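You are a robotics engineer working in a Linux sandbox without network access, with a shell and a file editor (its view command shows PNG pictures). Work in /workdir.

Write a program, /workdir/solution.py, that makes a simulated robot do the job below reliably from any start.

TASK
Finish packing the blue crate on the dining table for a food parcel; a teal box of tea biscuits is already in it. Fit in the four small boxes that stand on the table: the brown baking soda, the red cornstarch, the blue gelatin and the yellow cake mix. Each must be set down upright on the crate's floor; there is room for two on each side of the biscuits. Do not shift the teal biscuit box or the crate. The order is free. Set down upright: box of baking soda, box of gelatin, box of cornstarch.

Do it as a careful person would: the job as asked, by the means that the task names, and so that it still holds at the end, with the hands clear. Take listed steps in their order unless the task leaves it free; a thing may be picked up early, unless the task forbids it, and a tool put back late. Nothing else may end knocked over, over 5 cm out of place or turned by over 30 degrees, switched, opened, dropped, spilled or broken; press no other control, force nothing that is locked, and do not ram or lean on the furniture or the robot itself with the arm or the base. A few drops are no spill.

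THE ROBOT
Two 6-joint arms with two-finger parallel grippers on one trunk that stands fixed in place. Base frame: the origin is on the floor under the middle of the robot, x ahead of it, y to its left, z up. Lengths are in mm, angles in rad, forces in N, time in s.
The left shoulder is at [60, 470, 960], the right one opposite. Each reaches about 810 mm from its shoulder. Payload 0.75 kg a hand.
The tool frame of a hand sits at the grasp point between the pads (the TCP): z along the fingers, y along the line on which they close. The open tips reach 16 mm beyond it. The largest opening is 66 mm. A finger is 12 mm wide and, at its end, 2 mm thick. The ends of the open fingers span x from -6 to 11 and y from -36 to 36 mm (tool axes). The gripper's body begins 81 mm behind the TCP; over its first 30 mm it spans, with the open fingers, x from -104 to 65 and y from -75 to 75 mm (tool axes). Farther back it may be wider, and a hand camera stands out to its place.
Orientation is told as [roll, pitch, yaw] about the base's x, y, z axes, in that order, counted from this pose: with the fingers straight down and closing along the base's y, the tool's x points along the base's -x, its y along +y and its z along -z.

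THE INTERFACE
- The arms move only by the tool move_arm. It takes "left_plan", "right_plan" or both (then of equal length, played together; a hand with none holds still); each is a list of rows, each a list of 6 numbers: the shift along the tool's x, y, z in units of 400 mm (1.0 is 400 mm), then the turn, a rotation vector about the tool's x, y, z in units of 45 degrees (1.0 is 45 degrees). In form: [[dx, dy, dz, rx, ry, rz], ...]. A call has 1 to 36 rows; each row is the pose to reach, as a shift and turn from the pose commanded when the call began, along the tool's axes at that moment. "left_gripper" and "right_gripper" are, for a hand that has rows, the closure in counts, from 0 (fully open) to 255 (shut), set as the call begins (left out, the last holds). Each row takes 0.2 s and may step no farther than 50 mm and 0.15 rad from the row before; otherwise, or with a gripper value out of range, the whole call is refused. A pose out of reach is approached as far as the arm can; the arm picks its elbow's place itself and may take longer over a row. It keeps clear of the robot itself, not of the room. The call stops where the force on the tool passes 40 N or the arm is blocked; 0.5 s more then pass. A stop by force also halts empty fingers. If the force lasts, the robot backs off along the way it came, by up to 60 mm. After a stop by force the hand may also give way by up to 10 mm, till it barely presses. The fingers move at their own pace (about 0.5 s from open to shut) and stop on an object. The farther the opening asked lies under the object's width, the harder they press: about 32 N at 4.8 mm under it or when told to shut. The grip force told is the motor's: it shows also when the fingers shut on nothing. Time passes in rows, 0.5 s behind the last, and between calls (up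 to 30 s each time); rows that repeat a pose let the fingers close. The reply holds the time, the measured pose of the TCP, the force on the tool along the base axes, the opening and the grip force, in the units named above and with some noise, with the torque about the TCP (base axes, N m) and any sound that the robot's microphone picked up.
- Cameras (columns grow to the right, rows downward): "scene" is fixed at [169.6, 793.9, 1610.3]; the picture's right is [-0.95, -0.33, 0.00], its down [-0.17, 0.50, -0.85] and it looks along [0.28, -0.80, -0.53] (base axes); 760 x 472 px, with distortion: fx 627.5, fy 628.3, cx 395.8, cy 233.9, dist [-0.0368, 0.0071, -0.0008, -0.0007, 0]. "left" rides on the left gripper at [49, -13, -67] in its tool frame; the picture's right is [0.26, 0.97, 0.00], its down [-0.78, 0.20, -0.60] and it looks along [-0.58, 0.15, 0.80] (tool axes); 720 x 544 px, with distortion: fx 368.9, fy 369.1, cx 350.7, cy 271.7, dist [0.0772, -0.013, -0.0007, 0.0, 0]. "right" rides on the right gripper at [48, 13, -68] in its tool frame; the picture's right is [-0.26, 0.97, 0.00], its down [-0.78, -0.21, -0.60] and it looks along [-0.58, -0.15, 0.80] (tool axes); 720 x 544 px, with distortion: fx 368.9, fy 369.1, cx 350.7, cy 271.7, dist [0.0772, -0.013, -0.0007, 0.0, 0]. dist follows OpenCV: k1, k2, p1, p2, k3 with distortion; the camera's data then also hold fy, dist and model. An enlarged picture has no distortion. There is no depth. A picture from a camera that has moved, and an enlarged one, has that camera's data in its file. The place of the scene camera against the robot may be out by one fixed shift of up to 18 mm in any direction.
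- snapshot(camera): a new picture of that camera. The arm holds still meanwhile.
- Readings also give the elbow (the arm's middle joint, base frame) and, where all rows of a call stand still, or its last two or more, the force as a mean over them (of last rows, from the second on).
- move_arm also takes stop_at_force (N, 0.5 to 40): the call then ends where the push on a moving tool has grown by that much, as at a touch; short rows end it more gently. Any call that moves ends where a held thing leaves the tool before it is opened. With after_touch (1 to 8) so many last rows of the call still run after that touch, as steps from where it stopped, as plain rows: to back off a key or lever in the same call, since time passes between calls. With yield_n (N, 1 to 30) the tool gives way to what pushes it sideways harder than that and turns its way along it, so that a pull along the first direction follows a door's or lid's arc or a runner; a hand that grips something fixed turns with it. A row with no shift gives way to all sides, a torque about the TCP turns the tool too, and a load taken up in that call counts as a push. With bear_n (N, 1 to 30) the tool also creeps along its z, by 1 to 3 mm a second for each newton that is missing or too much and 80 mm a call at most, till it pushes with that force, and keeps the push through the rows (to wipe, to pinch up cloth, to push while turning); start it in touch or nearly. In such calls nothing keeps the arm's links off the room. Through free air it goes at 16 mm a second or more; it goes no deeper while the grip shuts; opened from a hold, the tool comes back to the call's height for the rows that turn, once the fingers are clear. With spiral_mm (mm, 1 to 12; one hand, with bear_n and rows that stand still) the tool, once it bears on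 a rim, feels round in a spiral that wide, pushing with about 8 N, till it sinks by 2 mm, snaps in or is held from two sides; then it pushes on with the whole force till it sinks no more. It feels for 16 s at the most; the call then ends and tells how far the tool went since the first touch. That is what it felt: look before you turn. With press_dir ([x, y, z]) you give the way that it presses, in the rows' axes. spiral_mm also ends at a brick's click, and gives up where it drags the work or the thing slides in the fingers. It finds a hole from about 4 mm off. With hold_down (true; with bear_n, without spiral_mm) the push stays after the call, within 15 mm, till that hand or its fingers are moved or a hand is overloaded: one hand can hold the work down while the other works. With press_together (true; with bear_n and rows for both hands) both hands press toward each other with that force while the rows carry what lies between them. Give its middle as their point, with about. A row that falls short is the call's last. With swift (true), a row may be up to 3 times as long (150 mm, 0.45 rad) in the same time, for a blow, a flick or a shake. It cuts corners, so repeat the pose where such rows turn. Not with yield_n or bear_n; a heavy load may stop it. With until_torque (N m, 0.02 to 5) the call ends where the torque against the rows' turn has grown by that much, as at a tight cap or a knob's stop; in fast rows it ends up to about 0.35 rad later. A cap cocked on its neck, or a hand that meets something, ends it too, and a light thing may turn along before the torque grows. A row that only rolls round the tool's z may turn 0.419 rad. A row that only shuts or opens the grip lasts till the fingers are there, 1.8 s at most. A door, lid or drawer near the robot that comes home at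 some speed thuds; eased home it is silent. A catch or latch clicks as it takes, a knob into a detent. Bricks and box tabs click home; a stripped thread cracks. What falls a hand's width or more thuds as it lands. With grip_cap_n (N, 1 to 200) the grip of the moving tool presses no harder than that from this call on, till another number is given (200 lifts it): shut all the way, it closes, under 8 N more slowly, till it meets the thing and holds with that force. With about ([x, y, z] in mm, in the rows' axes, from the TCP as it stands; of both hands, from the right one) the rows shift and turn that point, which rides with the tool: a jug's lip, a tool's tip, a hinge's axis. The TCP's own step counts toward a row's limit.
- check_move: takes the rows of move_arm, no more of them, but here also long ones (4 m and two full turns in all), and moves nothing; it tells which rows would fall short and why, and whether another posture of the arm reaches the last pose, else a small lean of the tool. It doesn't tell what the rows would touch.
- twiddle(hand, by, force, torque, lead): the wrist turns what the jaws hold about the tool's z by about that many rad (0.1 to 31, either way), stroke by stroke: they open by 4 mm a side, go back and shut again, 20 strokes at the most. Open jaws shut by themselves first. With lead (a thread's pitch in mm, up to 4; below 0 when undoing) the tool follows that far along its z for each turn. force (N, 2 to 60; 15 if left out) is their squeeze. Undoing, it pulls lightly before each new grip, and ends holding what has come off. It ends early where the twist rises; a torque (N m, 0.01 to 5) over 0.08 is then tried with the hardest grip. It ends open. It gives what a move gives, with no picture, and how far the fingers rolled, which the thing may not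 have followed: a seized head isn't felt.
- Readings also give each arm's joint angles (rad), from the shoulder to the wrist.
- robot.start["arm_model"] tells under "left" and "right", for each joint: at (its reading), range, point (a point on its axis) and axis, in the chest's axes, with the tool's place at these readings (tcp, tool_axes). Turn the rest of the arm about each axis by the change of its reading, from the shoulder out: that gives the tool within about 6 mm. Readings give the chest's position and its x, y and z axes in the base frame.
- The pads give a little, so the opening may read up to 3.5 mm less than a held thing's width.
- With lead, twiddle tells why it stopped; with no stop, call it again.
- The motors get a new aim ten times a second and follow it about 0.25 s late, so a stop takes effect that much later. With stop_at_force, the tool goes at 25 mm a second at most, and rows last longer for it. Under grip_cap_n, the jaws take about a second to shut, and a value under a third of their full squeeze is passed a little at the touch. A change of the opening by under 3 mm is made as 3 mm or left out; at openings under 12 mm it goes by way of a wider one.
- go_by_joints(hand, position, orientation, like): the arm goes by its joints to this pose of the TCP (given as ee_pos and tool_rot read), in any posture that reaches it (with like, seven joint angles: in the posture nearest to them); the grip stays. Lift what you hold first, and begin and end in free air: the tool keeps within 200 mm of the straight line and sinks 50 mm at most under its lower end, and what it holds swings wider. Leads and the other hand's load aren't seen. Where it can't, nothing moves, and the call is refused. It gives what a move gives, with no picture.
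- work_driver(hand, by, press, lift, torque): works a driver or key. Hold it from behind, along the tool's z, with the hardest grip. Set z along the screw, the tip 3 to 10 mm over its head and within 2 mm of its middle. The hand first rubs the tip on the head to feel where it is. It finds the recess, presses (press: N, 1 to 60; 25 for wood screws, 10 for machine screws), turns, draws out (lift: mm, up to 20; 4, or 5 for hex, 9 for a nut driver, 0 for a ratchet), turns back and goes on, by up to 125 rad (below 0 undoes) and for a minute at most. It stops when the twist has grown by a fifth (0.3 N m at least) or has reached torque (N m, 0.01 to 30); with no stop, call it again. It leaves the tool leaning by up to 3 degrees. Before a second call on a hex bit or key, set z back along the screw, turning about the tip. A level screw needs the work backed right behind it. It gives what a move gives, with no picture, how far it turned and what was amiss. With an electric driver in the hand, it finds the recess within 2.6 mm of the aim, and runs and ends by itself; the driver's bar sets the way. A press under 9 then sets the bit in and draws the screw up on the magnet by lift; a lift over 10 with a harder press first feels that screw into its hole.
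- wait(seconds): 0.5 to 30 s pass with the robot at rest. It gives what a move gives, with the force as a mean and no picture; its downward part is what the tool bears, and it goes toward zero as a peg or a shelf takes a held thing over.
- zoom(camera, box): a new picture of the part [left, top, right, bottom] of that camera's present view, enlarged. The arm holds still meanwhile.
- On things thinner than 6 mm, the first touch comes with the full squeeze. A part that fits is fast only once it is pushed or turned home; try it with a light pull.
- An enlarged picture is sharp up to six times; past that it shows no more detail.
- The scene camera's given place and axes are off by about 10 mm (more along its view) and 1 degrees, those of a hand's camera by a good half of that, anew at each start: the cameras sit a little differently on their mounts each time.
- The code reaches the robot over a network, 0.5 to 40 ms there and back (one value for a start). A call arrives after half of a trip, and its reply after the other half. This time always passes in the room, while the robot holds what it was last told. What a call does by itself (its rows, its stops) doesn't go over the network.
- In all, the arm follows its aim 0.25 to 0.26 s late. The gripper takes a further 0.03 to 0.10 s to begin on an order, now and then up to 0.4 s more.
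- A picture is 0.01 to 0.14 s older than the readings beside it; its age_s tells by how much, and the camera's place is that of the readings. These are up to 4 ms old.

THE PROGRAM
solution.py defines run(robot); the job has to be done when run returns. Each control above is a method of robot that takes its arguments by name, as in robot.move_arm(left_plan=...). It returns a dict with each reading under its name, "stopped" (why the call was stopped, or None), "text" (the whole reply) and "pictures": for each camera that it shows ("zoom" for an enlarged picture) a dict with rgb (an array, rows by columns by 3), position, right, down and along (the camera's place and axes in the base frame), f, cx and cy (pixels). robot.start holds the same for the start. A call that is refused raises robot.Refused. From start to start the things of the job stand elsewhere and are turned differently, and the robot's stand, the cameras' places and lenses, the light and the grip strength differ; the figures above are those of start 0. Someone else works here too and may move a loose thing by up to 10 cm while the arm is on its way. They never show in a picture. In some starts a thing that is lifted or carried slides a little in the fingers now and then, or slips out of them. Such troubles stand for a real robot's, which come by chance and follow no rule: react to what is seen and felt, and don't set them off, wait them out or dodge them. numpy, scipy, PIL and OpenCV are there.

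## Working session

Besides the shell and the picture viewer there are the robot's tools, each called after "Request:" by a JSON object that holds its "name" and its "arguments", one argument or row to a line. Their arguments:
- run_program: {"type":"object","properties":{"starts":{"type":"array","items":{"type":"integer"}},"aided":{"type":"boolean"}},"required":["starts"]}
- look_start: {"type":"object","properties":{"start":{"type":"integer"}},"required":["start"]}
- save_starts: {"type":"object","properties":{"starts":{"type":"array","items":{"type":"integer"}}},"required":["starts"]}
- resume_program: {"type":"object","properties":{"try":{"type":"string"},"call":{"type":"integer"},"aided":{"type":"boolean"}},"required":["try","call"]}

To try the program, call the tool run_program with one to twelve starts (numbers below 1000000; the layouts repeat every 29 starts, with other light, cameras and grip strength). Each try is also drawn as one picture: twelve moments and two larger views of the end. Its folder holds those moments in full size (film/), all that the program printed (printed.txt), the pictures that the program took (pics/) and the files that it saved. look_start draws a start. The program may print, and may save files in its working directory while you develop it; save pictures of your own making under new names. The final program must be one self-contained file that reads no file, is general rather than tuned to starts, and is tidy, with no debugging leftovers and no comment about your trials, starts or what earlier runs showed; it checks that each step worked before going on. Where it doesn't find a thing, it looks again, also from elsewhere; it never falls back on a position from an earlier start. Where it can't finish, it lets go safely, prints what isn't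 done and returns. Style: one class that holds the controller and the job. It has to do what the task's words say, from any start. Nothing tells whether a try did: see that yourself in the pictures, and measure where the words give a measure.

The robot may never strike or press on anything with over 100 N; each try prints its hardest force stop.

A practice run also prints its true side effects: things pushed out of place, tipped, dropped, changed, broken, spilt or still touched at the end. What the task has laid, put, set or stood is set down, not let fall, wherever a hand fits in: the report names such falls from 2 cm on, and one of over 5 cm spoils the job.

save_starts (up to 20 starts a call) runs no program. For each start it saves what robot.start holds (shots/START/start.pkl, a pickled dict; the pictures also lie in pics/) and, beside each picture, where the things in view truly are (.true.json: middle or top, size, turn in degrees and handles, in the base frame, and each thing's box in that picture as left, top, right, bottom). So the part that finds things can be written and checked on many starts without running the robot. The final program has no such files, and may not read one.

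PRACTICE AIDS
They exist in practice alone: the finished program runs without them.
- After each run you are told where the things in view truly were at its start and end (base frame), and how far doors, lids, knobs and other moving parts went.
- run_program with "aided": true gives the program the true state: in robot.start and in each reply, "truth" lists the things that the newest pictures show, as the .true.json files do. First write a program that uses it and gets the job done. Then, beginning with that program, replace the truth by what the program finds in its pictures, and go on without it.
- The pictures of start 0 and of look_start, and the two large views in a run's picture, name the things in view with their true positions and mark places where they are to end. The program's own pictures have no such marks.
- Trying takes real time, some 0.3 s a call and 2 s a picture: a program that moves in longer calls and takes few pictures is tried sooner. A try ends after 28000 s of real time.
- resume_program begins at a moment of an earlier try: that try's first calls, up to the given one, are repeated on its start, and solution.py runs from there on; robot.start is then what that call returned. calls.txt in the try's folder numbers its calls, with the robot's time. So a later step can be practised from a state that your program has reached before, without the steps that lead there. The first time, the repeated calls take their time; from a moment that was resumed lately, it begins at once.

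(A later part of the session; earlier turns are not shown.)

View /workdir/start0/pics/000_scene.png

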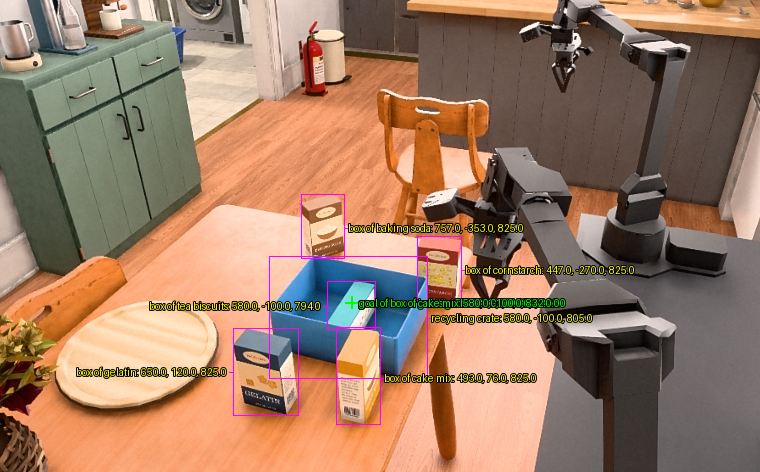

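```bash
cd /workdir/dev && cat lifts.py; cat exp_grip.py; ls ../runs; sed -n 1,140p ../runs/009_start0/log.txt | grep -v follow | grep -v adopt | cut -c1-230
```

```text
import sys
sys.argv.append('x'); src=open('dev/torq.py').read().split("if __name__")[0]; exec(src)
rows=[]
for d in sorted(glob.glob('runs/009_start*')+glob.glob('runs/007_start*')):
    L=open(d+'/log.txt').read()
    import re
    names={}; name=None
    for l in L.split('\n'):
        m=re.match(r'\s*(\d+) CHOOSE  (\w+)',l)
        if m: name=m.group(2)
        m=re.match(r'\s*(\d+)  fingers (\w+) 0 ',l)
        if m: names[int(m.group(1))]=name
    for hand in HANDS:
        S=series(d,hand)
        for a,b in zip(S,S[1:]):
            if a.n in names:
                e,w,T=arm_chain(hand,a.q); r=lambda p: np.linalg.norm((p-SHOULDER[hand])[:2])
                rows.append((r(T[:3,3])+r(w)+r(e),'%s %s %s r %.0f %.0f %.0f q %s rose %.0f err2 %.1f Fz %.0f %s'%(d[14:],hand[0],names[a.n][:4],r(e),r(w),r(T[:3,3]),a.q[1:3]/DEG,b.tool[2,3]-a.tool[2,3],(b.qc-b.q)[1]/DEG,b.W[2],'STOP' if b.stop else '')))
seen=set()
for k,t in sorted(rows):
    key=(t[:10],round(k/8))
    if key not in seen: print('%.0f'%k,t)
    seen.add(key)
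class Done(Exception): pass
class Exp(Packer):
    def send(self, hand, tools, **o):
        r=super().send(hand,tools,**o)
        return r
    def box_truth(self,name):
        r=self.robot.snapshot(camera='scene')
        t=[t for t in r['truth'] if name in t['name']]
        return (np.array(t[0]['centre']),t[0]) if t else (np.full(3,np.nan),None)
    def set_fingers(self,hand,width):
        if width: return super().set_fingers(hand,width)
        A=self.arms[hand]; T=self.true_tool(hand); out=[]
        for cap in (5,7,9,11,13,15) if 'cake' in self.name else (5,7,9,11):
            b0=self.box_truth(self.name)[0]; z0=A.tool[2,3]
            r=self.robot.move_arm(**{hand+'_plan':[[0]*6]*10,hand+'_gripper':255},grip_cap_n=cap); self.read(r)
            w,f=A.width,r[hand+'_grasp_force']
            try:
                self.drive(hand,self.straight_path(hand,shifted(T,35*EZ)),12); self.drive(hand,self.straight_path(hand,shifted(T,35*EZ)),12)
                s1=(A.tool[2,3]-z0)-(self.box_truth(self.name)[0][2]-b0[2])
                inward=unit((SHOULDER[hand]-T[:3,3])*(1,1,0))
                self.drive(hand,self.straight_path(hand,shifted(T,150*EZ)),18)
                self.drive(hand,self.straight_path(hand,shifted(T,35*EZ)),18)
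                s2=(A.tool[2,3]-z0)-(self.box_truth(self.name)[0][2]-b0[2])
                out.append('%d: %.1f@%.1f slid %.0f,%.0f w %.1f'%(cap,w,f,s1,s2,A.width))
                self.drive(hand,self.straight_path(hand,shifted(T,(max(s2,0) if s2==s2 else 0)*EZ-2*EZ)),5)
            except RuntimeError as e: out.append('%d: %.1f@%.1f LOST'%(cap,w,f))
            super().set_fingers(hand,OPEN); A.bias[:]=0
            b=self.box_truth(self.name)[0]
            if abs(b[2]-825)>3: out.append('toppled'); break
            T=shifted(T,(b-b0)*(1,1,0))
            self.move_to(hand,T,3)
        print(self.name,hand,' | '.join(out)); raise Done
    def run(self):
        self.survey()
        self.ground=np.vstack([carry(p,corners(h))[:,:2] for p,h in self.blocks()])
        for name,hand in (('cake mix','left'),('cornstarch','right')):
            self.name=name
            best=None
            for flip in FLIPS:
                for g in GRIPS[:3]:
                    tool=self.where(name)@flip@g; ways,st=joints_for(hand,tool)
                    c=st-200*min(joint_room(ways[0]),0.4)
                    if best is None or c<best[0]: best=(c,flip,g,tool,ways[0])
            c,flip,g,tool,way=best
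            post=joints_along(hand,hover_over(tool)[None],way)
            step=Record(name=name,hand=hand,start=self.where(name)@flip,grip=g,path=self.swing_to(hand,post))
            try: self.pick(step)
            except Done: pass
            except RuntimeError as e: print(name,e)
            self.rise(hand); self.watch(hand,self.where('crate')[:3,3])
def run(robot): Exp(robot).run()
003_start3
004_start8
005_start11
005_start13
005_start2
005_start8
006_start8
007_start3
008_start3
008_start4
009_start0
009_start1
009_start10
009_start11
009_start12
009_start2
009_start4
009_start5
009_start6
009_start7
009_start8
009_start9
010_start0
010_start1
010_start10
010_start12
010_start38
010_start4
010_start5
010_start6
010_start7
010_start9
  1  drive left 11 to [ 336.9  109.5 1128.1] miss [-0.6  0.2  3.9] max 3.9 q [-56.   -1.4  83.8   8.6  66.5 -16.2] bias [ 0.   0.3  0.1  0.1 -0.1 -0.2] F [  9.8 -15.9  10.2] w 66.0
  4  drive left 19 to [ 533.4  320.9 1101.9] miss [-0.6  2.2  0.4] max 2.2 q [ -1.6  19.6  65.3 -42.   87.8  79.6] bias [-0.4  0.4 -0.3  0.8 -0.1 -0.6] F [-21.8  -0.4  -9.2] w 66.0
  6  drive left 16 to [ 350.1  334.2 1132.9] miss [ 0.3  3.9 -0. ] max 3.9 q [ -3.4 -25.2 110.8 -37.   72.3  62.4] bias [-1.2  0.6 -0.5  1.1 -0.2 -0.9] F [13.2  1.1  8.4] w 66.0
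  9  drive right 35 to [ 342.2 -154.7 1117.4] miss [-2.4 -0.5 -9.1] max 9.1 q [ 57.5   2.1  81.5 -19.6  82.3  50.9] bias [-0.7 -0.3 -0.9  0.9  0.1 -0.7] F [-3.6 -8.3 -2.2] w 66.0
 11  drive right 21 to [ 539.2 -332.4 1079.8] miss [ 0.9 -1.3  9.6] max 9.6 q [  6.4  20.9  59.7  24.3  89.  -69.4] bias [-0.6  0.  -0.2  0.9 -0.1 -0.2] F [-17.7  -1.8  -7.6] w 66.0
 13  drive right 17 to [ 362.5 -354.2 1117.7] miss [ 0.5  0.8 -1.2] max 1.2 q [ 10.5 -24.  108.8  18.7  68.8 -37.8] bias [-1.1  0.1 -0.4  1.5  0.6 -0.8] F [11.4  1.1  5.6] w 66.0
 15 CHOOSE  baking soda right lean 72 from [ 763.  -358.3  823.7] 50 to [661.6 -58.8 827.8] -0 packs True cost 10.3 1.2s
 16  drive left 5 to [ 354.5  335.6 1147.9] miss [-1.5 -0.2  0.2] max 1.5 q [  0.5 -28.2 115.2 -47.8  68.   67.7] bias [-1.3  0.7 -0.6  1.2 -0.4 -1. ] F [11.7  0.   8.1] w 66.0
 17  drive right 27 to [ 756.3 -366.3  962. ] miss [  3.5 -12.3   4.6] max 12.3 q [ -5.3  55.9  44.2  75.8  53.1 -90.5] bias [-0.2 -0.3  0.8  1.4  0.1 -0.5] F [-24.6   1.8   1.9] w 66.0
 21  drive right 2 to [ 756.8 -366.5  962.1] miss [-0.3 -1.4  2.5] max 2.5 q [ -4.4  55.9  44.2  75.2  53.6 -89.9] bias [-0.1 -0.1  0.6  1.4  0.2 -0.3] F [-10.9   1.4   2.6] w 66.0
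 22  drive right 5 to [ 756.8 -366.5  924.2] miss [-0.4 -0.9 -2.7] max 2.7 q [ -4.4  59.3  45.9  78.9  52.7 -95.3] bias [ 0.  -0.3  0.5  1.1  0.2 -0.2] F [-4.8  0.1  3.9] w 66.0
 23  drive right 1 to [ 756.8 -366.5  924.2] miss [-1.1  1.1 -6.6] max 6.6 q [ -4.1  59.4  45.9  77.5  52.5 -94.6] bias [-0.1 -0.6  0.4  1.9  0.3 -0.7] F [ 5.6 -1.3 -7.2] w 66.0
 24  drive right 1 to [ 756.8 -366.5  924.2] miss [ 0.4 -0.   0.8] max 0.8 q [ -4.3  59.3  45.5  78.9  52.8 -95.3] bias [-0.1 -0.8  0.7  1.6  0.2 -0.6] F [ 2.6  0.5 -7.9] w 66.0
 25  drive right 6 to [ 756.8 -366.5  879.2] miss [ 0.3 -2.5  5.6] max 5.6 q [  -4.6   62.8   46.3   82.3   51.9 -101.3] bias [ 0.1 -0.3  0.4  1.4  0.2 -0.4] F [-23.2   2.5   6. ] w 66.0
 26  drive right 1 to [ 756.8 -366.5  879.2] miss [-0.5 -0.8  1. ] max 1.0 q [  -4.3   63.1   46.3   81.7   51.7 -101. ] bias [ 0.1 -0.1  0.2  1.6  0.3 -0.3] F [-25.5   1.4   5.9] w 66.0
 29  drive right 1 to [ 756.1 -364.9  879.1] miss [0.9 0.8 1.9] max 1.9 q [  -4.2   63.6   45.7   82.5   52.1 -100.9] bias [ 0.1 -0.3  0.6  1.2  0.2 -0.5] F [-14.4   0.6   4.9] w 66.0
 30  fingers right 0 43.4
   !! 31 move_arm stopped in row 4 (right hand): the force on the tool passed its limit at 40 N (the readings are from after the stop); the commanded pose is now the measured one []
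 32  drive right 3 to [ 756.9 -363.8  906.5] miss [ -3.    3.9 -15.5] max 16.6 q [ -4.1  62.7  45.8  82.3  52.9 -98. ] bias [ 0.1 -1.6  0.7  0.2  0.  -0.4] F [ 22.5  -0.4 -22.7] w 43.4
   !! 33 move_arm stopped in row 2 (right hand): the force on the tool passed its limit at 40 N (the readings are from after the stop); the commanded pose is now the measured one []
   !! 34 move_arm stopped in row 3 (right hand): the force on the tool passed its limit at 40 N (the readings are from after the stop); the commanded pose is now the measured one []
   !! 35 move_arm stopped in row 3 (right hand): the force on the tool passed its limit at 40 N (the readings are from after the stop); the commanded pose is now the measured one []
   !! 36 move_arm stopped in row 4 (right hand): the force on the tool passed its limit at 40 N (the readings are from after the stop); the commanded pose is now the measured one []
 36 TROUBLE the right arm was stopped in row 4 (right hand): the force on the tool passed its limit at 40 N (the readings are from after the stop); the commanded pose is now the measured one
 36  drive right 2 to [ 756.9 -363.8  906.5] miss [ -6.6   1.2 -23.9] max 25.2 q [ -4.1  62.3  47.4  81.5  52.4 -99.3] bias [ 0.1 -1.6  0.7  0.2  0.  -0.4] F [-1.9  0.4 -0.4] w 43.4
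 36 LET GO right ['at [ 755.6 -355.1  824.7] yaw 51 tilt 1.8 ']
 37  fingers right 55.0 55.4
 38  drive right 9 to [ 751.8 -362.5  961.6] miss [-1.7 -0.8 19.4] max 19.4 q [ -4.1  53.2  46.7  75.4  54.  -89.4] bias [ 0.1  0.  -0.1 -0.2  0.2  0.4] F [ 2.5  0.1 -9. ] w 55.4
 39  fingers right 66.0 66.0
 40  drive left 5 to [ 351.6  335.6 1132.4] miss [ 0.5 -0.1 -3.2] max 3.2 q [ -4.6 -24.6 110.6 -35.7  71.6  60.2] bias [-1.3  0.2 -0.6  1.2 -0.6 -0.9] F [-10.4   1.2 -10. ] w 66.0
 41  drive right 26 to [ 362.7 -353.6 1119. ] miss [-3.7 -2.   3. ] max 3.7 q [  9.6 -25.4 109.2  19.9  69.  -39.4] bias [ 0.   1.  -0.4  0.2  0.3  0.4] F [12.   1.7  4.6] w 66.0
 44 CHOOSE  cake mix right lean 64 from [500.5  74.8 823.6] 92 to [ 660.7 -163.5  827.7] -1 packs True cost 10.2 1.3s
 45  drive left 5 to [ 351.7  340.8 1119.1] miss [0.3 0.2 0.5] max 0.5 q [ -9.2 -22.6 107.2 -24.8  74.3  51.6] bias [-1.3  0.2 -0.4  1.  -0.6 -0.9] F [ -9.1   2.  -10.5] w 66.0
 46  drive right 26 to [500.9  65.3 948.5] miss [ 1.9 -1.3 -2. ] max 2.0 q [ 38.5  53.8  46.4  64.   52.9 -83. ] bias [ 0.1  0.8 -0.   1.1  0.3  0.2] F [-18.4 -15.4   1.6] w 66.0
 50  drive right 3 to [500.4  64.8 921.6] miss [-0.3  0.4 -0.4] max 0.4 q [ 38.5  55.2  48.7  67.4  51.4 -87.2] bias [-0.   0.8  0.1  1.3  0.5 -0.1] F [2.3 0.4 5.5] w 66.0
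 51  drive right 5 to [500.4  64.8 876.6] miss [-1.1 -0.8 -6.1] max 6.1 q [ 38.4  59.5  50.3  71.9  49.8 -93.9] bias [ 0.   0.5 -0.   1.2  0.5 -0.1] F [5.3 4.1 2.3] w 66.0
 52  drive right 1 to [500.4  64.8 876.6] miss [-0.7 -1.1 -4.6] max 4.6 q [ 38.4  59.3  50.3  71.5  49.7 -93.9] bias [ 0.   0.3 -0.1  1.3  0.6 -0. ] F [ 2.3  1.4 -6.9] w 66.0
 53  drive right 1 to [500.4  64.8 876.6] miss [-0.   1.6  4.4] max 4.4 q [ 38.4  59.3  49.2  71.8  50.3 -93.6] bias [ 0.1  0.1  0.6  1.2  0.3 -0.2] F [ 2.5  2.  -7.1] w 66.0
 54  drive right 1 to [500.4  64.8 876.6] miss [-0.4 -0.8 -1.7] max 1.7 q [ 38.4  59.1  50.3  71.5  49.7 -94. ] bias [ 0.1  0.1  0.4  1.4  0.4 -0. ] F [20.4 14.7 -8. ] w 66.0
 57  fingers right 0 41.0
 58  drive right 3 to [500.3  63.8 900. ] miss [ -4.6  -0.  -20. ] max 21.4 q [ 38.7  58.6  49.7  69.1  50.4 -90. ] bias [-0.1 -1.6  0.9  1.6  0.3 -0.6] F [ 13.6  10.1 -20.2] w 41.0
   !! 59 move_arm stopped in row 2 (right hand): the force on the tool passed its limit at 40 N (the readings are from after the stop); the commanded pose is now the measured one []
   !! 60 move_arm stopped in row 5 (right hand): the force on the tool passed its limit at 40 N (the readings are from after the stop); the commanded pose is now the measured one []
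   !! 61 move_arm stopped in row 5 (right hand): the force on the tool passed its limit at 40 N (the readings are from after the stop); the commanded pose is now the measured one []
   !! 62 move_arm stopped in row 4 (right hand): the force on the tool passed its limit at 40 N (the readings are from after the stop); the commanded pose is now the measured one []
 62 TROUBLE the right arm was stopped in row 4 (right hand): the force on the tool passed its limit at 40 N (the readings are from after the stop); the commanded pose is now the measured one
 62  drive right 3 to [500.3  63.8 900. ] miss [ -6.8  -2.8 -23.8] max 25.4 q [ 38.4  58.2  51.4  70.7  50.3 -91.2] bias [-0.1 -1.6  0.9  1.6  0.3 -0.6] F [-4.4 -2.1 -1. ] w 41.0
 62 LET GO right ['at [493.4  70.7 824.9] yaw 92 tilt 2.6 ']
 63  fingers right 55.0 54.9
 64  drive right 8 to [495.8  61.6 947.4] miss [-3.  -0.5 20.1] max 20.1 q [ 38.4  50.1  50.3  66.5  53.6 -82.5] bias [-0.   0.1 -0.1  0.2  0.3  0.3] F [ 1.7  3.9 -8.4] w 54.9
 65  fingers right 66.0 65.9
 66  drive left 5 to [ 351.7  335.5 1132.5] miss [-0.5  0.1  3. ] max 3.0 q [ -4.4 -25.2 110.3 -36.1  71.7  60.8] bias [-1.4  0.3 -0.1  1.2 -0.8 -1.2] F [12.4 -1.5  8.1] w 66.0
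 67  drive right 25 to [ 362.8 -353.7 1118.9] miss [-6.8 -3.1  3.6] max 6.8 q [  8.2 -25.7 109.5  21.7  69.8 -39.9] bias [ 1.   1.3 -0.6 -0.9 -0.3  0.8] F [9.5 2.  3.3] w 65.9
 70 CHOOSE  cake mix right lean 55 from [492.3  69.  823.5] 92 to [ 661.1 -149.4  827.7] -1 packs True cost 10.3 1.4s
 71  drive left 5 to [ 350.1  339.5 1119.1] miss [-0.8  0.8  0.4] max 0.8 q [ -8.9 -22.8 107.3 -25.5  74.8  53.2] bias [-1.5  0.4 -0.2  1.2 -0.8 -1.3] F [-11.2   3.3 -11.4] w 66.0
 72  drive right 26 to [492.6  60.9 938.7] miss [-4.9  6.3 -0.5] max 6.3 q [ 40.8  53.   44.4  51.3  54.5 -72.5] bias [ 0.3  1.  -0.1 -0.1 -0.   0.4] F [-19.1 -17.8   1.3] w 65.9
 76  drive right 3 to [491.8  62.4 919.6] miss [-2.1  1.8  0.9] max 2.1 q [ 40.3  53.9  46.1  53.3  53.3 -75.2] bias [ 0.1  1.   0.3  0.2 -0.2  0.1] F [2.8 2.1 5.5] w 65.9
 77  drive right 1 to [491.8  62.4 919.6] miss [-1.5 -0.4 -5.5] max 5.5 q [ 40.2  53.9  47.6  54.5  52.5 -76.2] bias [ 0.1  0.8 -0.3 -0.3  0.2  0.4] F [15.1 12.5 -0.5] w 65.9
 78  drive right 1 to [491.8  62.4 919.6] miss [-1.  -0.8 -1.3] max 1.3 q [ 40.1  53.9  46.5  53.4  53.4 -75.4] bias [ 0.1  0.7 -0.1 -0.  -0.1  0.3] F [-0.2  0.6 -6.8] w 65.9
 79  drive right 5 to [491.8  62.4 874.6] miss [1.1 0.3 1.8] max 1.8 q [ 40.1  57.1  48.7  57.2  49.9 -81.3] bias [ 0.2  0.7  0.2  0.2 -0.2  0. ] F [-3.  -2.2  4.8] w 65.9
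 82  drive right 1 to [492.9  59.6 874.8] miss [-3.1  1.5 -4.9] max 4.9 q [ 40.   57.2  49.8  58.1  50.  -82.5] bias [ 0.1  0.4  0.  -0.  -0.   0.2] F [23.  18.1 -6.5] w 65.9
 83  drive right 1 to [492.9  59.6 874.8] miss [0.1 0.7 0.6] max 0.7 q [ 39.8  57.2  48.6  57.7  50.6 -81.7] bias [ 0.1  0.2  0.6 -0.  -0.3 -0. ] F [-0.5  1.2 -8.4] w 65.9
 84  fingers right 0 40.7
 85  drive right 3 to [493.2  60.  902.4] miss [ -2.4  -3.7 -23.4] max 24.9 q [ 39.8  56.9  47.9  55.   52.1 -78.9] bias [ 0.1 -1.5  0.6  0.2 -0.2  0.1] F [ 16.9  13.9 -13.7] w 40.7
   !! 86 move_arm stopped in row 2 (right hand): the force on the tool passed its limit at 40 N (the readings are from after the stop); the commanded pose is now the measured one []
   !! 87 move_arm stopped in row 5 (right hand): the force on the tool passed its limit at 40 N (the readings are from after the stop); the commanded pose is now the measured one []
   !! 88 move_arm stopped in row 4 (right hand): the force on the tool passed its limit at 40 N (the readings are from after the stop); the commanded pose is now the measured one []
   !! 89 move_arm stopped in row 4 (right hand): the force on the tool passed its limit at 40 N (the readings are from after the stop); the commanded pose is now the measured one []
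 89 TROUBLE the right arm was stopped in row 4 (right hand): the force on the tool passed its limit at 40 N (the readings are from after the stop); the commanded pose is now the measured one
 89  drive right 3 to [493.2  60.  902.4] miss [ -4.3  -3.5 -23.8] max 25.6 q [ 39.8  56.7  48.2  55.1  52.2 -78.5] bias [ 0.1 -1.5  0.6  0.2 -0.2  0.1] F [-2.5 -1.2  0.3] w 40.7
 89 LET GO right ['at [488.9  64.3 824.6] yaw 92 tilt 2.1 ']
 90  fingers right 55.0 54.7
 91  drive right 7 to [490.7  57.7 939.8] miss [-2.3  0.8 18.1] max 18.1 q [ 40.   50.9  44.5  50.7  57.  -70.2] bias [-0.1  0.1  0.1  0.1  0.  -0.1] F [ 1.1  1.7 -8.4] w 54.7
 92  fingers right 66.0 65.7
 93  drive left 5 to [ 351.7  335.5 1132.5] miss [-0.6 -0.3  3. ] max 3.0 q [ -4.3 -25.3 110.4 -36.4  71.5  60.8] bias [-1.7  0.5  0.   1.6 -0.8 -1.7] F [12.1 -0.1  8.6] w 66.0
 94  drive right 25 to [ 362.8 -353.8 1118.9] miss [-3.6 -6.1  0.1] max 6.1 q [  7.4 -25.4 110.1  22.2  69.  -41.3] bias [ 1.6  1.  -0.8 -1.5 -0.   1.5] F [11.9  3.4  4.2] w 65.7
 97 CHOOSE  cake mix right lean 55 from [487.3  63.5 823.4] 92 to [ 661.1 -149.7  827.7] -1 packs True cost 10.1 1.4s
 98  drive left 5 to [ 349.1  338.5 1119.4] miss [-0.8  0.5 -0.1] max 0.8 q [ -9.3 -22.6 107.2 -25.4  75.2  53.6] bias [-1.5  0.7  0.1  1.1 -0.8 -1.2] F [-11.3   2.2 -10.5] w 66.0
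 99  drive right 26 to [487.7  55.4 938.7] miss [-12.3  12.4   2.5] max 12.4 q [ 41.6  50.5  48.5  52.   53.5 -74. ] bias [ 0.2  1.1 -0.4 -0.3  0.5  0.5] F [-18.  -16.2   1. ] w 65.7
103  drive right 2 to [487.7  57.4 938.7] miss [-2.3  1.3  0.5] max 2.3 q [ 40.   51.1  48.1  53.4  54.5 -75.3] bias [ 0.1  1.  -0.2 -0.4  0.2  0.7] F [-20.8 -15.3   0.8] w 65.7
104  drive right 3 to [487.7  57.4 919.6] miss [ 0.7 -1.4 -0.5] max 1.4 q [ 39.8  51.9  50.6  55.   52.3 -77.7] bias [ 0.2  1.2 -0.6 -0.4  0.4  0.7] F [3.  1.8 5.3] w 65.7
105  drive right 1 to [487.7  57.4 919.6] miss [ 0.4 -0.8  1. ] max 1.0 q [ 39.8  51.9  50.   54.8  52.5 -77.7] bias [ 0.3  1.3 -0.6 -0.3  0.5  0.8] F [-21.3 -15.9   1.5] w 65.7
106  drive right 6 to [487.7  57.4 874.6] miss [-2.4  2.9 -0.8] max 2.9 q [ 40.2  56.   51.2  58.1  50.  -82.9] bias [0.1 0.9 0.1 0.1 0.2 0.2] F [1.6 0.6 4.9] w 65.7
107  drive right 1 to [487.7  57.4 874.6] miss [-0.7  0.9 -5.2] max 5.2 q [ 40.   56.2  52.   58.9  49.3 -83.4] bias [-0.   0.4  0.3 -0.   0.3 -0. ] F [22.6 19.8 -7. ] w 65.7
108  drive right 1 to [487.7  57.4 874.6] miss [-2.  -1.7 -1.7] max 2.0 q [ 39.9  55.4  52.7  58.4  49.8 -83.9] bias [-0.   0.5 -0.1  0.3  0.1  0.1] F [20.9 18.4 -7.3] w 65.7
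109  drive right 1 to [487.7  57.4 874.6] miss [2.6 0.9 5.3] max 5.3 q [ 39.8  55.4  52.   59.2  49.3 -83.7] bias [ 0.1  0.6  0.1 -0.1  0.3  0. ] F [ 4.9  2.8 -1.2] w 65.7
110  drive right 1 to [487.7  57.4 874.6] miss [-1.7 -2.4 -3. ] max 3.0 q [ 39.8  55.4  53.1  58.7  49.6 -84.1] bias [ 0.2  0.7 -0.5  0.   0.2  0.3] F [4.2 3.4 1.8] w 65.7
```

```bash
cd /workdir && python dev/lifts.py | cut -c1-120 | tail -45; cat dev/torq.py; cat runs/009_start0/calls.txt | sed -n 28,36p | cut -c1-400; python - <<'E'
import pickle
c=pickle.load(open('/workdir/runs/009_start0/calls.pkl','rb'))
print(c[31][2]['text']); print(c[0][2]['arm_model'] if 'arm_model' in c[0][2] else None)
print([t for t in c[0][2]['truth']])
E
```

```text
1400 7 r cake r 246 519 636 q [42.1 72.4] rose 20 err2 -3.0 Fz -13 
1403 9 r gela r 252 538 614 q [44.  63.6] rose 20 err2 -3.2 Fz -12 
1406 9 r baki r 247 531 628 q [42.5 66.1] rose 22 err2 -3.3 Fz -13 
1424 3 l gela r 269 532 623 q [50.3 68.6] rose 12 err2 -4.7 Fz -12 
1426 4 l gela r 273 541 612 q [51.8 64.8] rose 22 err2 -3.1 Fz -13 
1430 5 r gela r 256 545 629 q [45.3 60.1] rose 23 err2 -3.2 Fz -12 
1439 6 r cake r 268 554 617 q [49.8 57.9] rose 18 err2 -3.5 Fz -14 
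1439 4 r baki r 254 504 680 q [45.  78.6] rose 23 err2 -3.5 Fz -11 
1458 9 r cake r 262 543 653 q [47.7 63.2] rose 22 err2 -3.3 Fz -13 
1470 12 r cake r 260 540 670 q [46.9 64.4] rose 21 err2 -4.1 Fz -12 
1479 9 l gela r 268 544 666 q [50. 63.] rose 33 err2 -1.9 Fz -9 
1482 2 r cake r 282 567 632 q [56.  52.1] rose 20 err2 -3.6 Fz -12 
1485 5 l gela r 269 547 669 q [50.4 62. ] rose 20 err2 -2.9 Fz -13 
1490 3 r cake r 268 544 678 q [49.7 63. ] rose 13 err2 -4.2 Fz -13 
1493 10 l gela r 266 541 686 q [49.  64.6] rose 24 err2 -3.2 Fz -12 
1495 0 l gela r 275 533 688 q [52.6 68.1] rose 18 err2 -3.2 Fz -13 
1503 6 l gela r 272 559 671 q [51.4 55.3] rose 25 err2 -3.4 Fz -12 
1503 0 r cake r 275 557 671 q [52.7 57.3] rose 25 err2 -2.6 Fz -14 
1511 7 l gela r 277 559 675 q [53.5 56.6] rose 23 err2 -3.4 Fz -12 
1512 7 r baki r 295 585 632 q [63.3 41.7] rose 21 err2 -3.5 Fz -12 
1520 3 r cake r 278 552 690 q [54.2 60.1] rose 8 err2 -3.6 Fz -13 
1523 0 r cake r 281 565 677 q [55.2 53.1] rose 4 err2 -4.9 Fz -23 
1528 1 r cake r 278 561 689 q [54.1 55.2] rose 20 err2 -2.8 Fz -13 
1536 0 r baki r 289 562 685 q [59.3 55. ] rose 3 err2 -0.1 Fz -0 STOP
1539 1 r cake r 281 566 692 q [55.5 52.8] rose 7 err2 -4.0 Fz -18 
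1541 0 r cake r 284 573 684 q [57. 49.] rose 2 err2 -4.8 Fz -14 
1543 8 r cake r 277 561 704 q [53.7 55.1] rose 22 err2 -2.4 Fz -12 
1550 0 r cake r 288 570 691 q [58.9 50.8] rose 5 err2 -5.1 Fz -20 
1550 8 r cake r 280 556 714 q [55. 58.] rose 2 err2 -4.1 Fz -21 
1552 1 r cake r 283 570 698 q [56.6 50.6] rose 4 err2 -4.0 Fz -18 
1557 8 r cake r 280 567 710 q [55.  52.1] rose 1 err2 -4.4 Fz -19 
1559 0 r baki r 292 570 697 q [61.3 51. ] rose 1 err2 -0.2 Fz 0 STOP
1560 1 r cake r 285 573 702 q [57.3 48.6] rose 4 err2 -4.3 Fz -19 
1564 5 r cake r 296 583 685 q [64.3 43.1] rose 20 err2 -3.8 Fz -12 
1567 8 r cake r 283 563 721 q [56.5 54.9] rose 4 err2 -0.1 Fz -1 STOP
1576 8 r cake r 285 566 724 q [57.5 53. ] rose 1 err2 -4.5 Fz -22 
1577 1 r cake r 292 569 716 q [61.  51.1] rose 1 err2 -0.1 Fz -1 STOP
1578 0 r baki r 295 578 704 q [63.5 45.8] rose 1 err2 -0.2 Fz 1 STOP
1585 8 r cake r 287 570 728 q [58.6 50.9] rose 3 err2 -4.6 Fz -21 
1592 8 r cake r 289 573 730 q [59.5 49.3] rose 2 err2 -4.6 Fz -22 
1593 10 r cake r 284 572 738 q [56.7 49.4] rose 1 err2 -0.1 Fz 1 STOP
1599 8 r cake r 289 576 734 q [59.8 47.5] rose -0 err2 -4.7 Fz -18 
1607 10 r cake r 287 577 742 q [58.5 46.4] rose 5 err2 -4.4 Fz -20 
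1613 8 r cake r 293 576 743 q [62.2 47.5] rose -0 err2 -0.0 Fz 1 STOP
1625 11 r cake r 296 580 749 q [63.9 44.5] rose 0 err2 -0.1 Fz 1 STOP
import sys,pickle
exec(open('dev/lib.py').read())
np.set_printoptions(precision=1,suppress=True,linewidth=220)
def jac(hand,q):
    T=tool_at(hand,q+np.vstack([np.zeros(6),1e-5*np.eye(6)]))
    v=(T[1:,:3,3]-T[0,:3,3])/1e-5/1000
    w=Rotation.from_matrix(T[1:,:3,:3]@T[0,:3,:3].T).as_rotvec()/1e-5
    return np.c_[v,w].T
def series(d,hand):
    C=pickle.load(open(d+'/calls.pkl','rb'))
    def tool(r): return pose(Rotation.from_euler('xyz',r[hand+'_tool_rot']).as_matrix()@DOWN,r[hand+'_ee_pos'])
    cmd=tool(C[0][2]); out=[]
    for n,(name,kw,r) in enumerate(C):
        if name not in('move_arm','wait','start'): continue
        q=np.delete(r[hand+'_joint angles'],2)*JOINT_SIGN[hand]
        rows=None
        if hand+'_plan' in kw:
            rows=cmd@step_pose(np.array(kw[hand+'_plan'])*ROW_UNITS)
            cmd=tool(r) if r['stopped'] else rows[-1]
        else: continue
        qc=joints_along(hand,cmd[None],q)[0]
        W=np.r_[r[hand+'_wrist_force'],r[hand+'_wrist_torque']]
        out.append(Record(n=n,q=q,qc=qc,W=W,tau=jac(hand,q).T@W,stop=r['stopped'],rows=rows,w=r[hand+'_width'],tool=tool(r),cmd=cmd,text=r['text']))
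    return out
if __name__=='__main__':
    for e in series(sys.argv[1],sys.argv[2]):
        if int(sys.argv[3])<=e.n<=int(sys.argv[4]):
            print(e.n,'%2d'%len(e.rows),'z %.0f/%.0f'%(e.tool[2,3],e.rows[-1][2,3]),'q',e.q[:3]/DEG,'err',(e.qc-e.q)/DEG,'tau',e.tau,'F',e.W[:3],'w',e.w,(e.stop or '')[:18])
28 65.0 s snapshot
29 66.0 s move_arm
30 68.5 s move_arm
31 69.7 s move_arm
32 71.8 s move_arm
33 72.8 s move_arm
34 73.9 s move_arm
35 75.0 s move_arm
36 76.2 s move_arm
time_s: 69.7
left_ee_pos: [345.3, 332.8, 1149.7]
left_tool_rot: [-0.091, -0.942, -0.956]
left_wrist_force: [-2.1, 0.5, -2.8]
left_wrist_torque: [0.0, -0.06, 0.08]
left_width: 66.0
left_grasp_force: 0.0
left_joint angles: [-0.023, -0.501, 0.0, 2.021, 0.873, 1.22, -1.169]
left_elbow: [-32.0, 467.8, 1252.0]
right_ee_pos: [753.5, -366.3, 890.8]
right_tool_rot: [0.148, -1.288, 0.747]
right_wrist_force: [-9.3, 0.1, 1.3]
right_wrist_torque: [-0.12, 0.11, 0.05]
right_width: 43.4
right_grasp_force: 18.4
right_joint angles: [-0.082, 1.091, 0.0, 0.82, 1.466, 0.935, -1.747]
right_elbow: [352.9, -493.8, 1045.9]
right joints allow a turn about the tool's z of: [4.712, -1.222]
chest position: [-0.1, 0.1, 959.8]
chest axes: [[1.0, 0.0, -0.0001], [0.0, 1.0, 0.0], [0.0001, 0.0, 1.0]]
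stops so far: 1, the hardest at 40 N
stopped in row 4 (right hand): the force on the tool passed its limit at 40 N (the readings are from after the stop); the commanded pose is now the measured one
{'left': {'at': [1.07425, 0.42429, 0.0, 1.0088, 0.00122, 1.72194, 1.07181], 'range': [[-3.05433, 3.05433], [-1.81514, 1.22173], [0.0, 0.0], [0.03491, 3.10669], [-3.05433, 3.05433], [-1.8326, 2.19911], [-3.05433, 3.05433]], 'point': [[60.0, 470.0, -48.0], [60.0, 470.0, 0.0], [60.0, 470.0, 0.0], [144.7, 313.7, 248.9], [239.1, 139.5, 276.3], [286.2, 52.4, 290.0], [285.5, 53.6, 185.3]], 'axis': [[0.0, 0.0, -1.0], [0.8793, 0.4764, 0.0], [0.0, 0.0, 0.0], [0.8793, 0.4764, 0.0], [-0.4719, 0.8709, -0.1372], [0.8793, 0.4762, -0.0011], [0.0074, -0.0113, 0.9999]], 'slides': [False, False, False, False, False, False, False], 'tcp': [284.8, 54.7, 90.3], 'tool_axes': [[-1.0, 0.0019, 0.0067], [0.002, 0.9999, 0.0113], [-0.0066, 0.0113, -0.9999]]}, 'right': {'at': [-0.92555, 0.02304, 0.0, 1.3919, 0.00035, 1.73992, -0.9252], 'range': [[-3.05433, 3.05433], [-1.81514, 1.22173], [0.0, 0.0], [0.03491, 3.10669], [-3.05433, 3.05433], [-1.8326, 2.19911], [-3.05433, 3.05433]], 'point': [[60.0, -470.0, -48.1], [60.0, -470.0, 0.0], [60.0, -470.0, 0.0], [100.0, -523.1, 298.5], [218.8, -680.9, 329.6], [278.2, -759.9, 345.1], [277.4, -758.7, 240.4]], 'axis': [[0.0, 0.0, 1.0], [0.7989, 0.6014, 0.0], [0.0, 0.0, 0.0], [0.7989, 0.6014, 0.0], [0.5941, -0.7893, 0.1551], [0.7989, 0.6014, 0.0003], [-0.0079, 0.0109, -0.9999]], 'slides': [False, False, False, False, False, False, False], 'tcp': [276.7, -757.7, 145.4], 'tool_axes': [[-1.0, 0.0011, 0.0071], [0.0011, 0.9999, 0.0109], [-0.0071, 0.0109, -0.9999]]}}
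[{'name': 'box of baking soda', 'centre': [757.0, -353.0, 825.0], 'size': [85.0, 45.0, 140.0], 'yaw': -129.0, 'tilt': 0, 'foot_top_z': [755.0, 895.0]}, {'name': 'recycling crate', 'centre': [580.0, -100.0, 805.0], 'size': [260.0, 200.0, 100.0], 'yaw': 0.0, 'tilt': 0, 'foot_top_z': [755.0, 855.0]}, {'name': 'box of gelatin', 'centre': [650.0, 120.0, 825.0], 'size': [85.0, 45.0, 140.0], 'yaw': 0.0, 'tilt': 0, 'foot_top_z': [755.0, 895.0]}, {'name': 'box of cornstarch', 'centre': [447.0, -270.0, 825.0], 'size': [85.0, 45.0, 140.0], 'yaw': -174.0, 'tilt': 0, 'foot_top_z': [755.0, 895.0]}, {'name': 'box of cake mix', 'centre': [493.0, 76.0, 825.0], 'size': [85.0, 45.0, 140.0], 'yaw': -87.0, 'tilt': 0, 'foot_top_z': [755.0, 895.0]}, {'name': 'box of tea biscuits', 'centre': [580.0, -100.0, 794.0], 'size': [150.0, 45.0, 70.0], 'yaw': 90.0, 'tilt': 0, 'foot_top_z': [759.0, 829.0]}]
```

```bash
cd /workdir && grep -v -e follow -e adopt runs/009_start10/log.txt | sed -e 's/(the readings are.*//' -e 's/the force on the tool passed its limit//' | sed -n 7,75p | cut -c1-210
```

```text
 15 CHOOSE  cornstarch right lean 72 from [ 493.8 -270.1  823.1] -0 to [648.3 -22.4 827.3] 5 packs True cost 14.6 0.7s
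 16  drive left 7 to [ 335.1  324.1 1139.2] miss [-1.8  0.8  1.3] max 1.8 q [ -0.6 -23.8 110.9 -46.3  80.   76.5] bias [-1.   0.4 -0.2  1.  -0.6 -0.9] F [-6.4 -2.6 -3.3] w 65.9
 17  drive right 20 to [ 483.3 -270.1  962. ] miss [  1.1 -15.9  -4.4] max 15.9 q [ 39.3   9.  129.6  63.  -44.9 -39.2] bias [-0.  -0.1 -0.4  1.   0.6 -0.3] F [3.9 0.  5.3] w 65.9
 21  drive right 3 to [ 483.2 -268.4  962. ] miss [ 0.6 -3.  -1.4] max 3.0 q [ 40.7   9.6 128.5  63.  -44.9 -39.4] bias [ 0.1 -0.3 -0.3  0.7  0.7  0.2] F [-8.8 -9.9  2.1] w 65.9
 22  drive right 5 to [ 483.2 -268.4  923.9] miss [-0.1 -1.4 -0.4] max 1.4 q [ 40.7  15.5 129.8  56.7 -48.1 -30.2] bias [ 0.3 -0.1 -0.3  0.5  0.3  0.5] F [2.8 2.  6.2] w 65.9
 23  drive right 5 to [ 483.2 -268.4  878.9] miss [-0.5 -3.2 -0.7] max 3.2 q [ 40.7  23.8 130.1  51.3 -53.6 -21.7] bias [ 0.5 -0.1 -0.4  0.3  0.3  1. ] F [-8.6 -7.5  7.5] w 65.9
 24  drive right 1 to [ 483.2 -268.4  878.9] miss [1.3 1.5 0.7] max 1.5 q [ 40.8  24.2 129.7  50.1 -53.8 -20.2] bias [ 0.5 -0.3 -0.2  0.9  0.5  0.3] F [-5.5 -5.8  6.6] w 65.9
 27  drive right 1 to [ 483.1 -269.5  879.1] miss [-1.4  0.4 -2.5] max 2.5 q [ 40.7  23.8 130.4  50.1 -53.  -21.1] bias [ 0.4 -0.4 -0.3  0.7  0.2  0.7] F [ 6.6  6.5 -9.3] w 65.9
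 28  fingers right 0 44.0
 29  drive right 3 to [ 481.7 -269.8  902. ] miss [-1.1 -0.7 -2.8] max 3.0 q [ 40.9  19.5 130.4  54.  -50.7 -25.6] bias [ 0.2 -0.8 -0.1  0.   0.5  0.6] F [  7.    4.6 -15.1] w 44.0
 32   hold cornstarch pads [-1.2 -0.5 47.1] lean 71.5 y axis [-0.2 57.3 -0.3]
 32 CHOOSE held cornstarch right lean 71 from [ 492.2 -269.7  845.3] -1 to [648.2 -21.5 827.8] 5 packs True cost 12.4 0.5s
 33  drive left 7 to [ 361.5  345.4 1131.4] miss [1.  0.9 0.3] max 1.0 q [ -5.1 -26.9 112.4 -32.   65.3  51. ] bias [-1.3  0.4 -0.2  1.2 -0.6 -1.1] F [11.   1.4  7.2] w 65.9
 35  drive right 46 to [ 636.7  -23.  1001.7] miss [-1.4  3.3  6.4] max 7.3 q [  48.3   54.7   38.2  112.7  -44.7 -104. ] bias [-0.  -0.7  0.2  0.3  0.6  0.1] F [7.  8.4 0.7] w 44.0
 38   hold cornstarch pads [-2.4 -0.2 46.4] lean 71.4 y axis [-0.2 57.3 -0.2]
 39  drive right 3 to [635.1 -22.9 989.1] miss [0.4 0.7 0.2] max 1.0 q [  48.    54.8   41.3  110.4  -43.2 -100.8] bias [-0.  -0.7  0.1  0.7  0.3 -0.2] F [5.5 6.4 1.3] w 44.0
 40  drive right 5 to [635.1 -22.9 951.1] miss [0.7 0.4 4.8] max 5.2 q [ 48.   56.5  44.6 105.  -41.6 -93.4] bias [ 0.  -0.4 -0.1  0.9 -0.1 -0.5] F [2.2 4.  2.7] w 44.0
 41  drive right 1 to [635.1 -22.9 951.1] miss [-0.4 -2.2 -0.2] max 2.6 q [ 48.   56.8  44.5 106.2 -42.1 -94.6] bias [ 0.1 -0.2 -0.2  0.3  0.   0.1] F [-21.5 -24.2  -1.4] w 44.0
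 42  drive right 1 to [635.1 -22.9 951.1] miss [ 1.5 -0.2  2.9] max 3.5 q [ 48.   57.2  43.8 104.9 -42.4 -93.2] bias [ 0.1 -0.4  0.2  0.6  0.3 -0.3] F [-8.3 -9.1 -1. ] w 44.0
 43  drive right 1 to [635.1 -22.9 951.1] miss [-2.3  0.6 -4.3] max 4.8 q [ 48.1  57.2  44.4 105.8 -42.  -94.4] bias [ 0.  -0.6  0.1  0.2  0.3  0.1] F [21.1 22.8 -9.3] w 44.0
 44  drive right 1 to [635.1 -22.9 951.1] miss [-2.   1.8 -4.4] max 4.7 q [ 48.3  57.2  44.8 105.1 -41.6 -93.6] bias [-0.1 -0.8 -0.1  0.4  0.   0. ] F [ 24.9  28.6 -10.1] w 44.0
 45  drive right 6 to [635.1 -22.9 895.1] miss [ 2.7 -1.8  7.4] max 7.9 q [ 47.7  61.1  46.1  98.  -40.7 -84.2] bias [ 0.1 -0.4 -0.2  0.5 -0.  -0. ] F [-3.4 -2.2  1.7] w 44.0
 46  drive right 1 to [635.1 -22.9 895.1] miss [ 2.  -1.9  3.9] max 4.2 q [ 47.9  61.3  46.1  98.1 -40.7 -84.2] bias [ 0.3 -0.1 -0.2  0.5 -0.1 -0.1] F [-1.4 -1.3  1. ] w 44.0
 47  drive right 1 to [635.1 -22.9 895.1] miss [-1.1 -0.2 -2.1] max 2.4 q [ 48.   61.7  46.2  98.4 -40.5 -84.6] bias [ 0.3 -0.2 -0.4  0.3 -0.2  0.1] F [-18.5 -22.6   3. ] w 44.0
 50   hold cornstarch pads [-2.6 -0.1 46.4] lean 71.4 y axis [-0.2 57.3 -0.2]
 51  drive right 2 to [634.6 -22.9 878.1] miss [1.9 2.5 5.2] max 6.1 q [ 48.1  63.5  45.5  95.3 -40.5 -80.8] bias [ 0.3 -0.2 -0.4  0.3 -0.2  0.1] F [-1.7 -1.5  0.6] w 44.0
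 51 LET GO right ['at [649.5 -19.  830.3] yaw 5 tilt 1.1 ']
 52  fingers right 55.0 54.8
 53  drive right 9 to [636.2 -21.  963.1] miss [-2.2  1.3 -6.9] max 6.9 q [ 48.4  57.4  42.9 105.  -42.7 -94.9] bias [ 0.1 -0.8 -0.2  0.3  0.1  0.5] F [-2.  -2.4 -8.8] w 54.8
 54  fingers right 66.0 65.9
 55  drive left 4 to [ 352.5  338.1 1127.4] miss [-1.2 -2.1 -1.1] max 2.1 q [ -6.  -24.5 110.3 -32.6  71.3  57.5] bias [-1.1  0.2 -0.2  1.3 -0.7 -1.4] F [-9.7 -0.6 -8.3] w 65.9
 57  drive right 27 to [ 358.  -346.4 1122. ] miss [-3.9  1.4  4.3] max 4.3 q [  9.5 -25.5 109.1  23.5  69.9 -45.4] bias [-0.9  0.1 -0.1  1.6  0.3 -0.9] F [11.5  3.9  6.5] w 65.9
 60 CHOOSE  cake mix left lean 15 from [555.  264.9 823.6] -37 to [501.4 143.5 823.9] -120 packs False cost 10.9 0.4s
 61  drive right 7 to [ 341.5 -327.8 1140.5] miss [0.9 0.8 2.4] max 2.4 q [  0.8 -25.  111.6  45.9  75.7 -73.3] bias [-1.   0.2  0.1  1.5  0.6 -0.6] F [0.4 3.2 5.3] w 65.9
 62  drive left 19 to [554.8 265.  940.6] miss [ 0.  -8.9  2.1] max 8.9 q [-22.   27.6  74.6  -4.   62.2  16.9] bias [-0.3  0.2 -0.2  0.8  0.2 -0.5] F [-16.8   7.3  -1.6] w 65.9
 66  drive left 2 to [554.6 265.5 940.6] miss [-2.6 -2.  -0.7] max 2.6 q [-21.1  27.8  74.6  -4.9  63.8  18. ] bias [-0.1  0.1 -0.1  1.  -0.2 -0.5] F [-5.7  1.7  1. ] w 65.9
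 67  drive left 3 to [554.6 265.5 919.2] miss [ 1.7 -0.7  0.8] max 1.7 q [-20.9  29.1  76.5  -4.8  59.9  18.4] bias [-0.1 -0.1  0.3  0.9 -0.3 -0.6] F [ 4.4 -1.9  5.6] w 65.9
 68  drive left 1 to [554.6 265.5 919.2] miss [ 1.5  0.4 -1.2] max 1.5 q [-20.8  29.1  76.8  -4.8  59.7  18.3] bias [-0.1 -0.3  0.6  0.9 -0.1 -0.6] F [13.3 -6.7 -1.9] w 65.9
 69  drive left 1 to [554.6 265.5 919.2] miss [-2.4  1.1 -3.2] max 3.2 q [-20.8  29.   77.4  -5.   59.9  18.2] bias [-0.2 -0.5  0.3  1.  -0.2 -0.5] F [15.9 -5.8 -2.9] w 65.9
 70  drive left 1 to [554.6 265.5 919.2] miss [0.9 2.  1.5] max 2.0 q [-20.8  28.6  77.2  -4.4  59.7  18.3] bias [-0.3 -0.4  0.2  0.7 -0.1 -0.6] F [ 3.9 -0.4 -5.3] w 65.9
 71  drive left 1 to [554.6 265.5 919.2] miss [-0.9 -1.9  3.2] max 3.2 q [-21.   28.6  76.8  -5.1  60.2  18.3] bias [-0.2 -0.3  0.5  0.9 -0.4 -0.6] F [-11.3   5.4  -4.4] w 65.9
 72  drive left 6 to [554.6 265.5 874.2] miss [-1.8 -2.3  1.6] max 2.3 q [-21.1  31.3  81.7  -5.5  52.2  19. ] bias [-0.1  0.1 -0.1  1.1  0.2 -0.5] F [ 3.  -0.9  4.6] w 65.9
 73  drive left 1 to [554.6 265.5 874.2] miss [-1.   0.4  0.9] max 1.0 q [-21.   31.8  80.8  -5.   53.4  19.3] bias [ 0.   0.1  0.1  0.9 -0.2 -0.8] F [-17.6   5.2  -1.6] w 65.9
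 76  fingers left 0 42.5
 77  drive left 3 to [554.7 266.6 899.8] miss [-1.2  4.4 -2.1] max 4.9 q [-20.6  30.   79.2  -4.4  57.3  18.9] bias [-0.3  0.1 -0.3  0.9 -0.2 -0.8] F [  0.    0.1 -12.3] w 42.5
 80   hold cake mix pads [-0.9 -0.5 40.9] lean 14.2 y axis [ 0.6 57.3  0.7]
 80 CHOOSE held cake mix left lean 14 from [554.6 271.3 844.3] -37 to [501.5 143.  824.1] -120 packs False cost 8.8 0.3s
 82  drive left 46 to [501.4 144.2 904.2] miss [ 0.9 -0.9  6.2] max 6.6 q [-31.5  41.7  55.9 -14.1  80.9  90.9] bias [-0.1  0.6 -0.2  0.6 -0.  -0.3] F [-21.6  13.9  -5.9] w 42.5
 85   hold cake mix pads [ 0.2 -0.4 41.1] lean 14.4 y axis [ 0.6 57.3  1.2]
 86  drive left 3 to [500.8 143.2 891.6] miss [ 1.2 -0.1  0.4] max 1.6 q [-31.5  42.6  57.9 -14.3  78.3  92.1] bias [-0.1  0.6 -0.1  0.3 -0.  -0.3] F [ 1.9 -0.2  1.2] w 42.5
 89   hold cake mix pads [ 0.  -0.2 41.2] lean 14.4 y axis [ 0.5 57.3  1. ]
 90  drive left 1 to [501.  143.2 887.7] miss [ 0.4 -0.8  0.4] max 1.2 q [-31.4  42.8  58.5 -14.7  77.5  92.2] bias [-0.   0.6 -0.3  0.3  0.4 -0.2] F [-2.2  1.7  1.1] w 42.5
 91  drive left 2 to [501.  143.2 874.7] miss [ 1.  -1.5  1.3] max 1.9 q [-31.4  43.6  59.2 -15.   76.   92.9] bias [-0.   0.6 -0.3  0.3  0.4 -0.2] F [ 2.9 -2.2  1.4] w 42.5
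 91 LET GO left ['at [502.3 141.5 822.4] yaw -120 tilt 0.4 ']
 92  fingers left 55.0 55.5
 93  drive left 8 to [501.3 141.  941.4] miss [-0.5  1.2 -7.3] max 7.3 q [-31.4  42.4  50.2 -14.7  87.   89.6] bias [-0.1 -0.3  0.3  0.2 -0.2  0.1] F [-1.4 -0.1 -8.8] w 55.5
 94  fingers left 66.0 65.9
 95  drive left 23 to [ 352.5  338.1 1127.4] miss [-2.2  1.1  0.7] max 2.2 q [ -5.2 -25.6 111.  -33.5  70.9  58.2] bias [-0.5  0.4 -0.2  0.9 -0.1 -0.8] F [10.6 -1.4  6.5] w 65.9
 96  drive right 7 to [ 358.1 -346.5 1121.9] miss [ 0.  -3.  -1.3] max 3.0 q [  7.6 -24.3 109.2  25.   70.5 -47.2] bias [-0.5  0.1  0.   1.5  0.4 -0.6] F [-9.2 -3.6 -7.9] w 65.9
 99 CHOOSE  cake mix right lean 55 from [500.7 136.7 823.9] 60 to [ 648.1 -108.8  828.1] 0 packs True cost 8.2 0.4s
100  drive left 6 to [ 355.1  348.6 1112.3] miss [0.2 3.3 0.3] max 3.3 q [-10.4 -21.8 106.4 -19.   74.7  43.5] bias [-1.   0.2  0.1  0.8 -0.6 -0.7] F [-7.4  2.4 -6.7] w 65.9
101  drive right 27 to [496.7 129.7 938.7] miss [  4.2  -6.6 -16.9] max 16.9 q [ 51.5  56.1  41.1  13.4  30.3 -16.4] bias [ 0.  -0.6 -0.5  1.1  0.4 -0.1] F [-20.1 -24.    0.7] w 65.9
105  drive right 3 to [496.1 128.4 938.7] miss [ 0.3 -3.1 -6.4] max 6.4 q [ 51.9  54.7  42.3  13.3  29.7 -16.4] bias [ 0.2 -0.6 -1.2  0.9  0.4  0.3] F [12.8 14.  -4.3] w 65.9
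106  drive right 2 to [496.1 128.4 920.2] miss [-1.3  0.8  2.3] max 2.3 q [ 52.3  55.6  42.7  14.   27.6 -16.8] bias [ 0.1 -0.6 -1.   1.1  0.2 -0. ] F [-3.9 -5.8  4.5] w 65.9
107  drive right 1 to [496.1 128.4 920.2] miss [-0.7  1.8  2.4] max 2.4 q [ 52.3  55.6  42.9  14.4  27.1 -17.4] bias [ 0.  -0.6 -0.8  0.9  0.3  0.1] F [4.8 6.  5.1] w 65.9
108  drive right 1 to [496.1 128.4 920.2] miss [ 1.3 -2.1 -2.4] max 2.4 q [ 52.   55.7  43.4  14.   27.2 -17.2] bias [ 0.1 -0.6 -1.   1.1  0.3  0.1] F [3.4 4.8 3.3] w 65.9
109  drive right 1 to [496.1 128.4 920.2] miss [ 0.7 -0.4  1. ] max 1.0 q [ 52.2  55.6  43.   14.   27.2 -16.8] bias [ 0.1 -0.6 -0.9  1.2  0.3 -0.2] F [-12.6 -15.7  -3.9] w 65.9
110  drive right 6 to [496.1 128.4 875.2] miss [1.  0.5 2.5] max 2.5 q [ 52.2  58.7  45.4  17.7  21.6 -21. ] bias [ 0.2 -0.6 -0.6  1.1  0.4 -0.2] F [3.4 4.  5.3] w 65.9
113  fingers right 0 42.2
```

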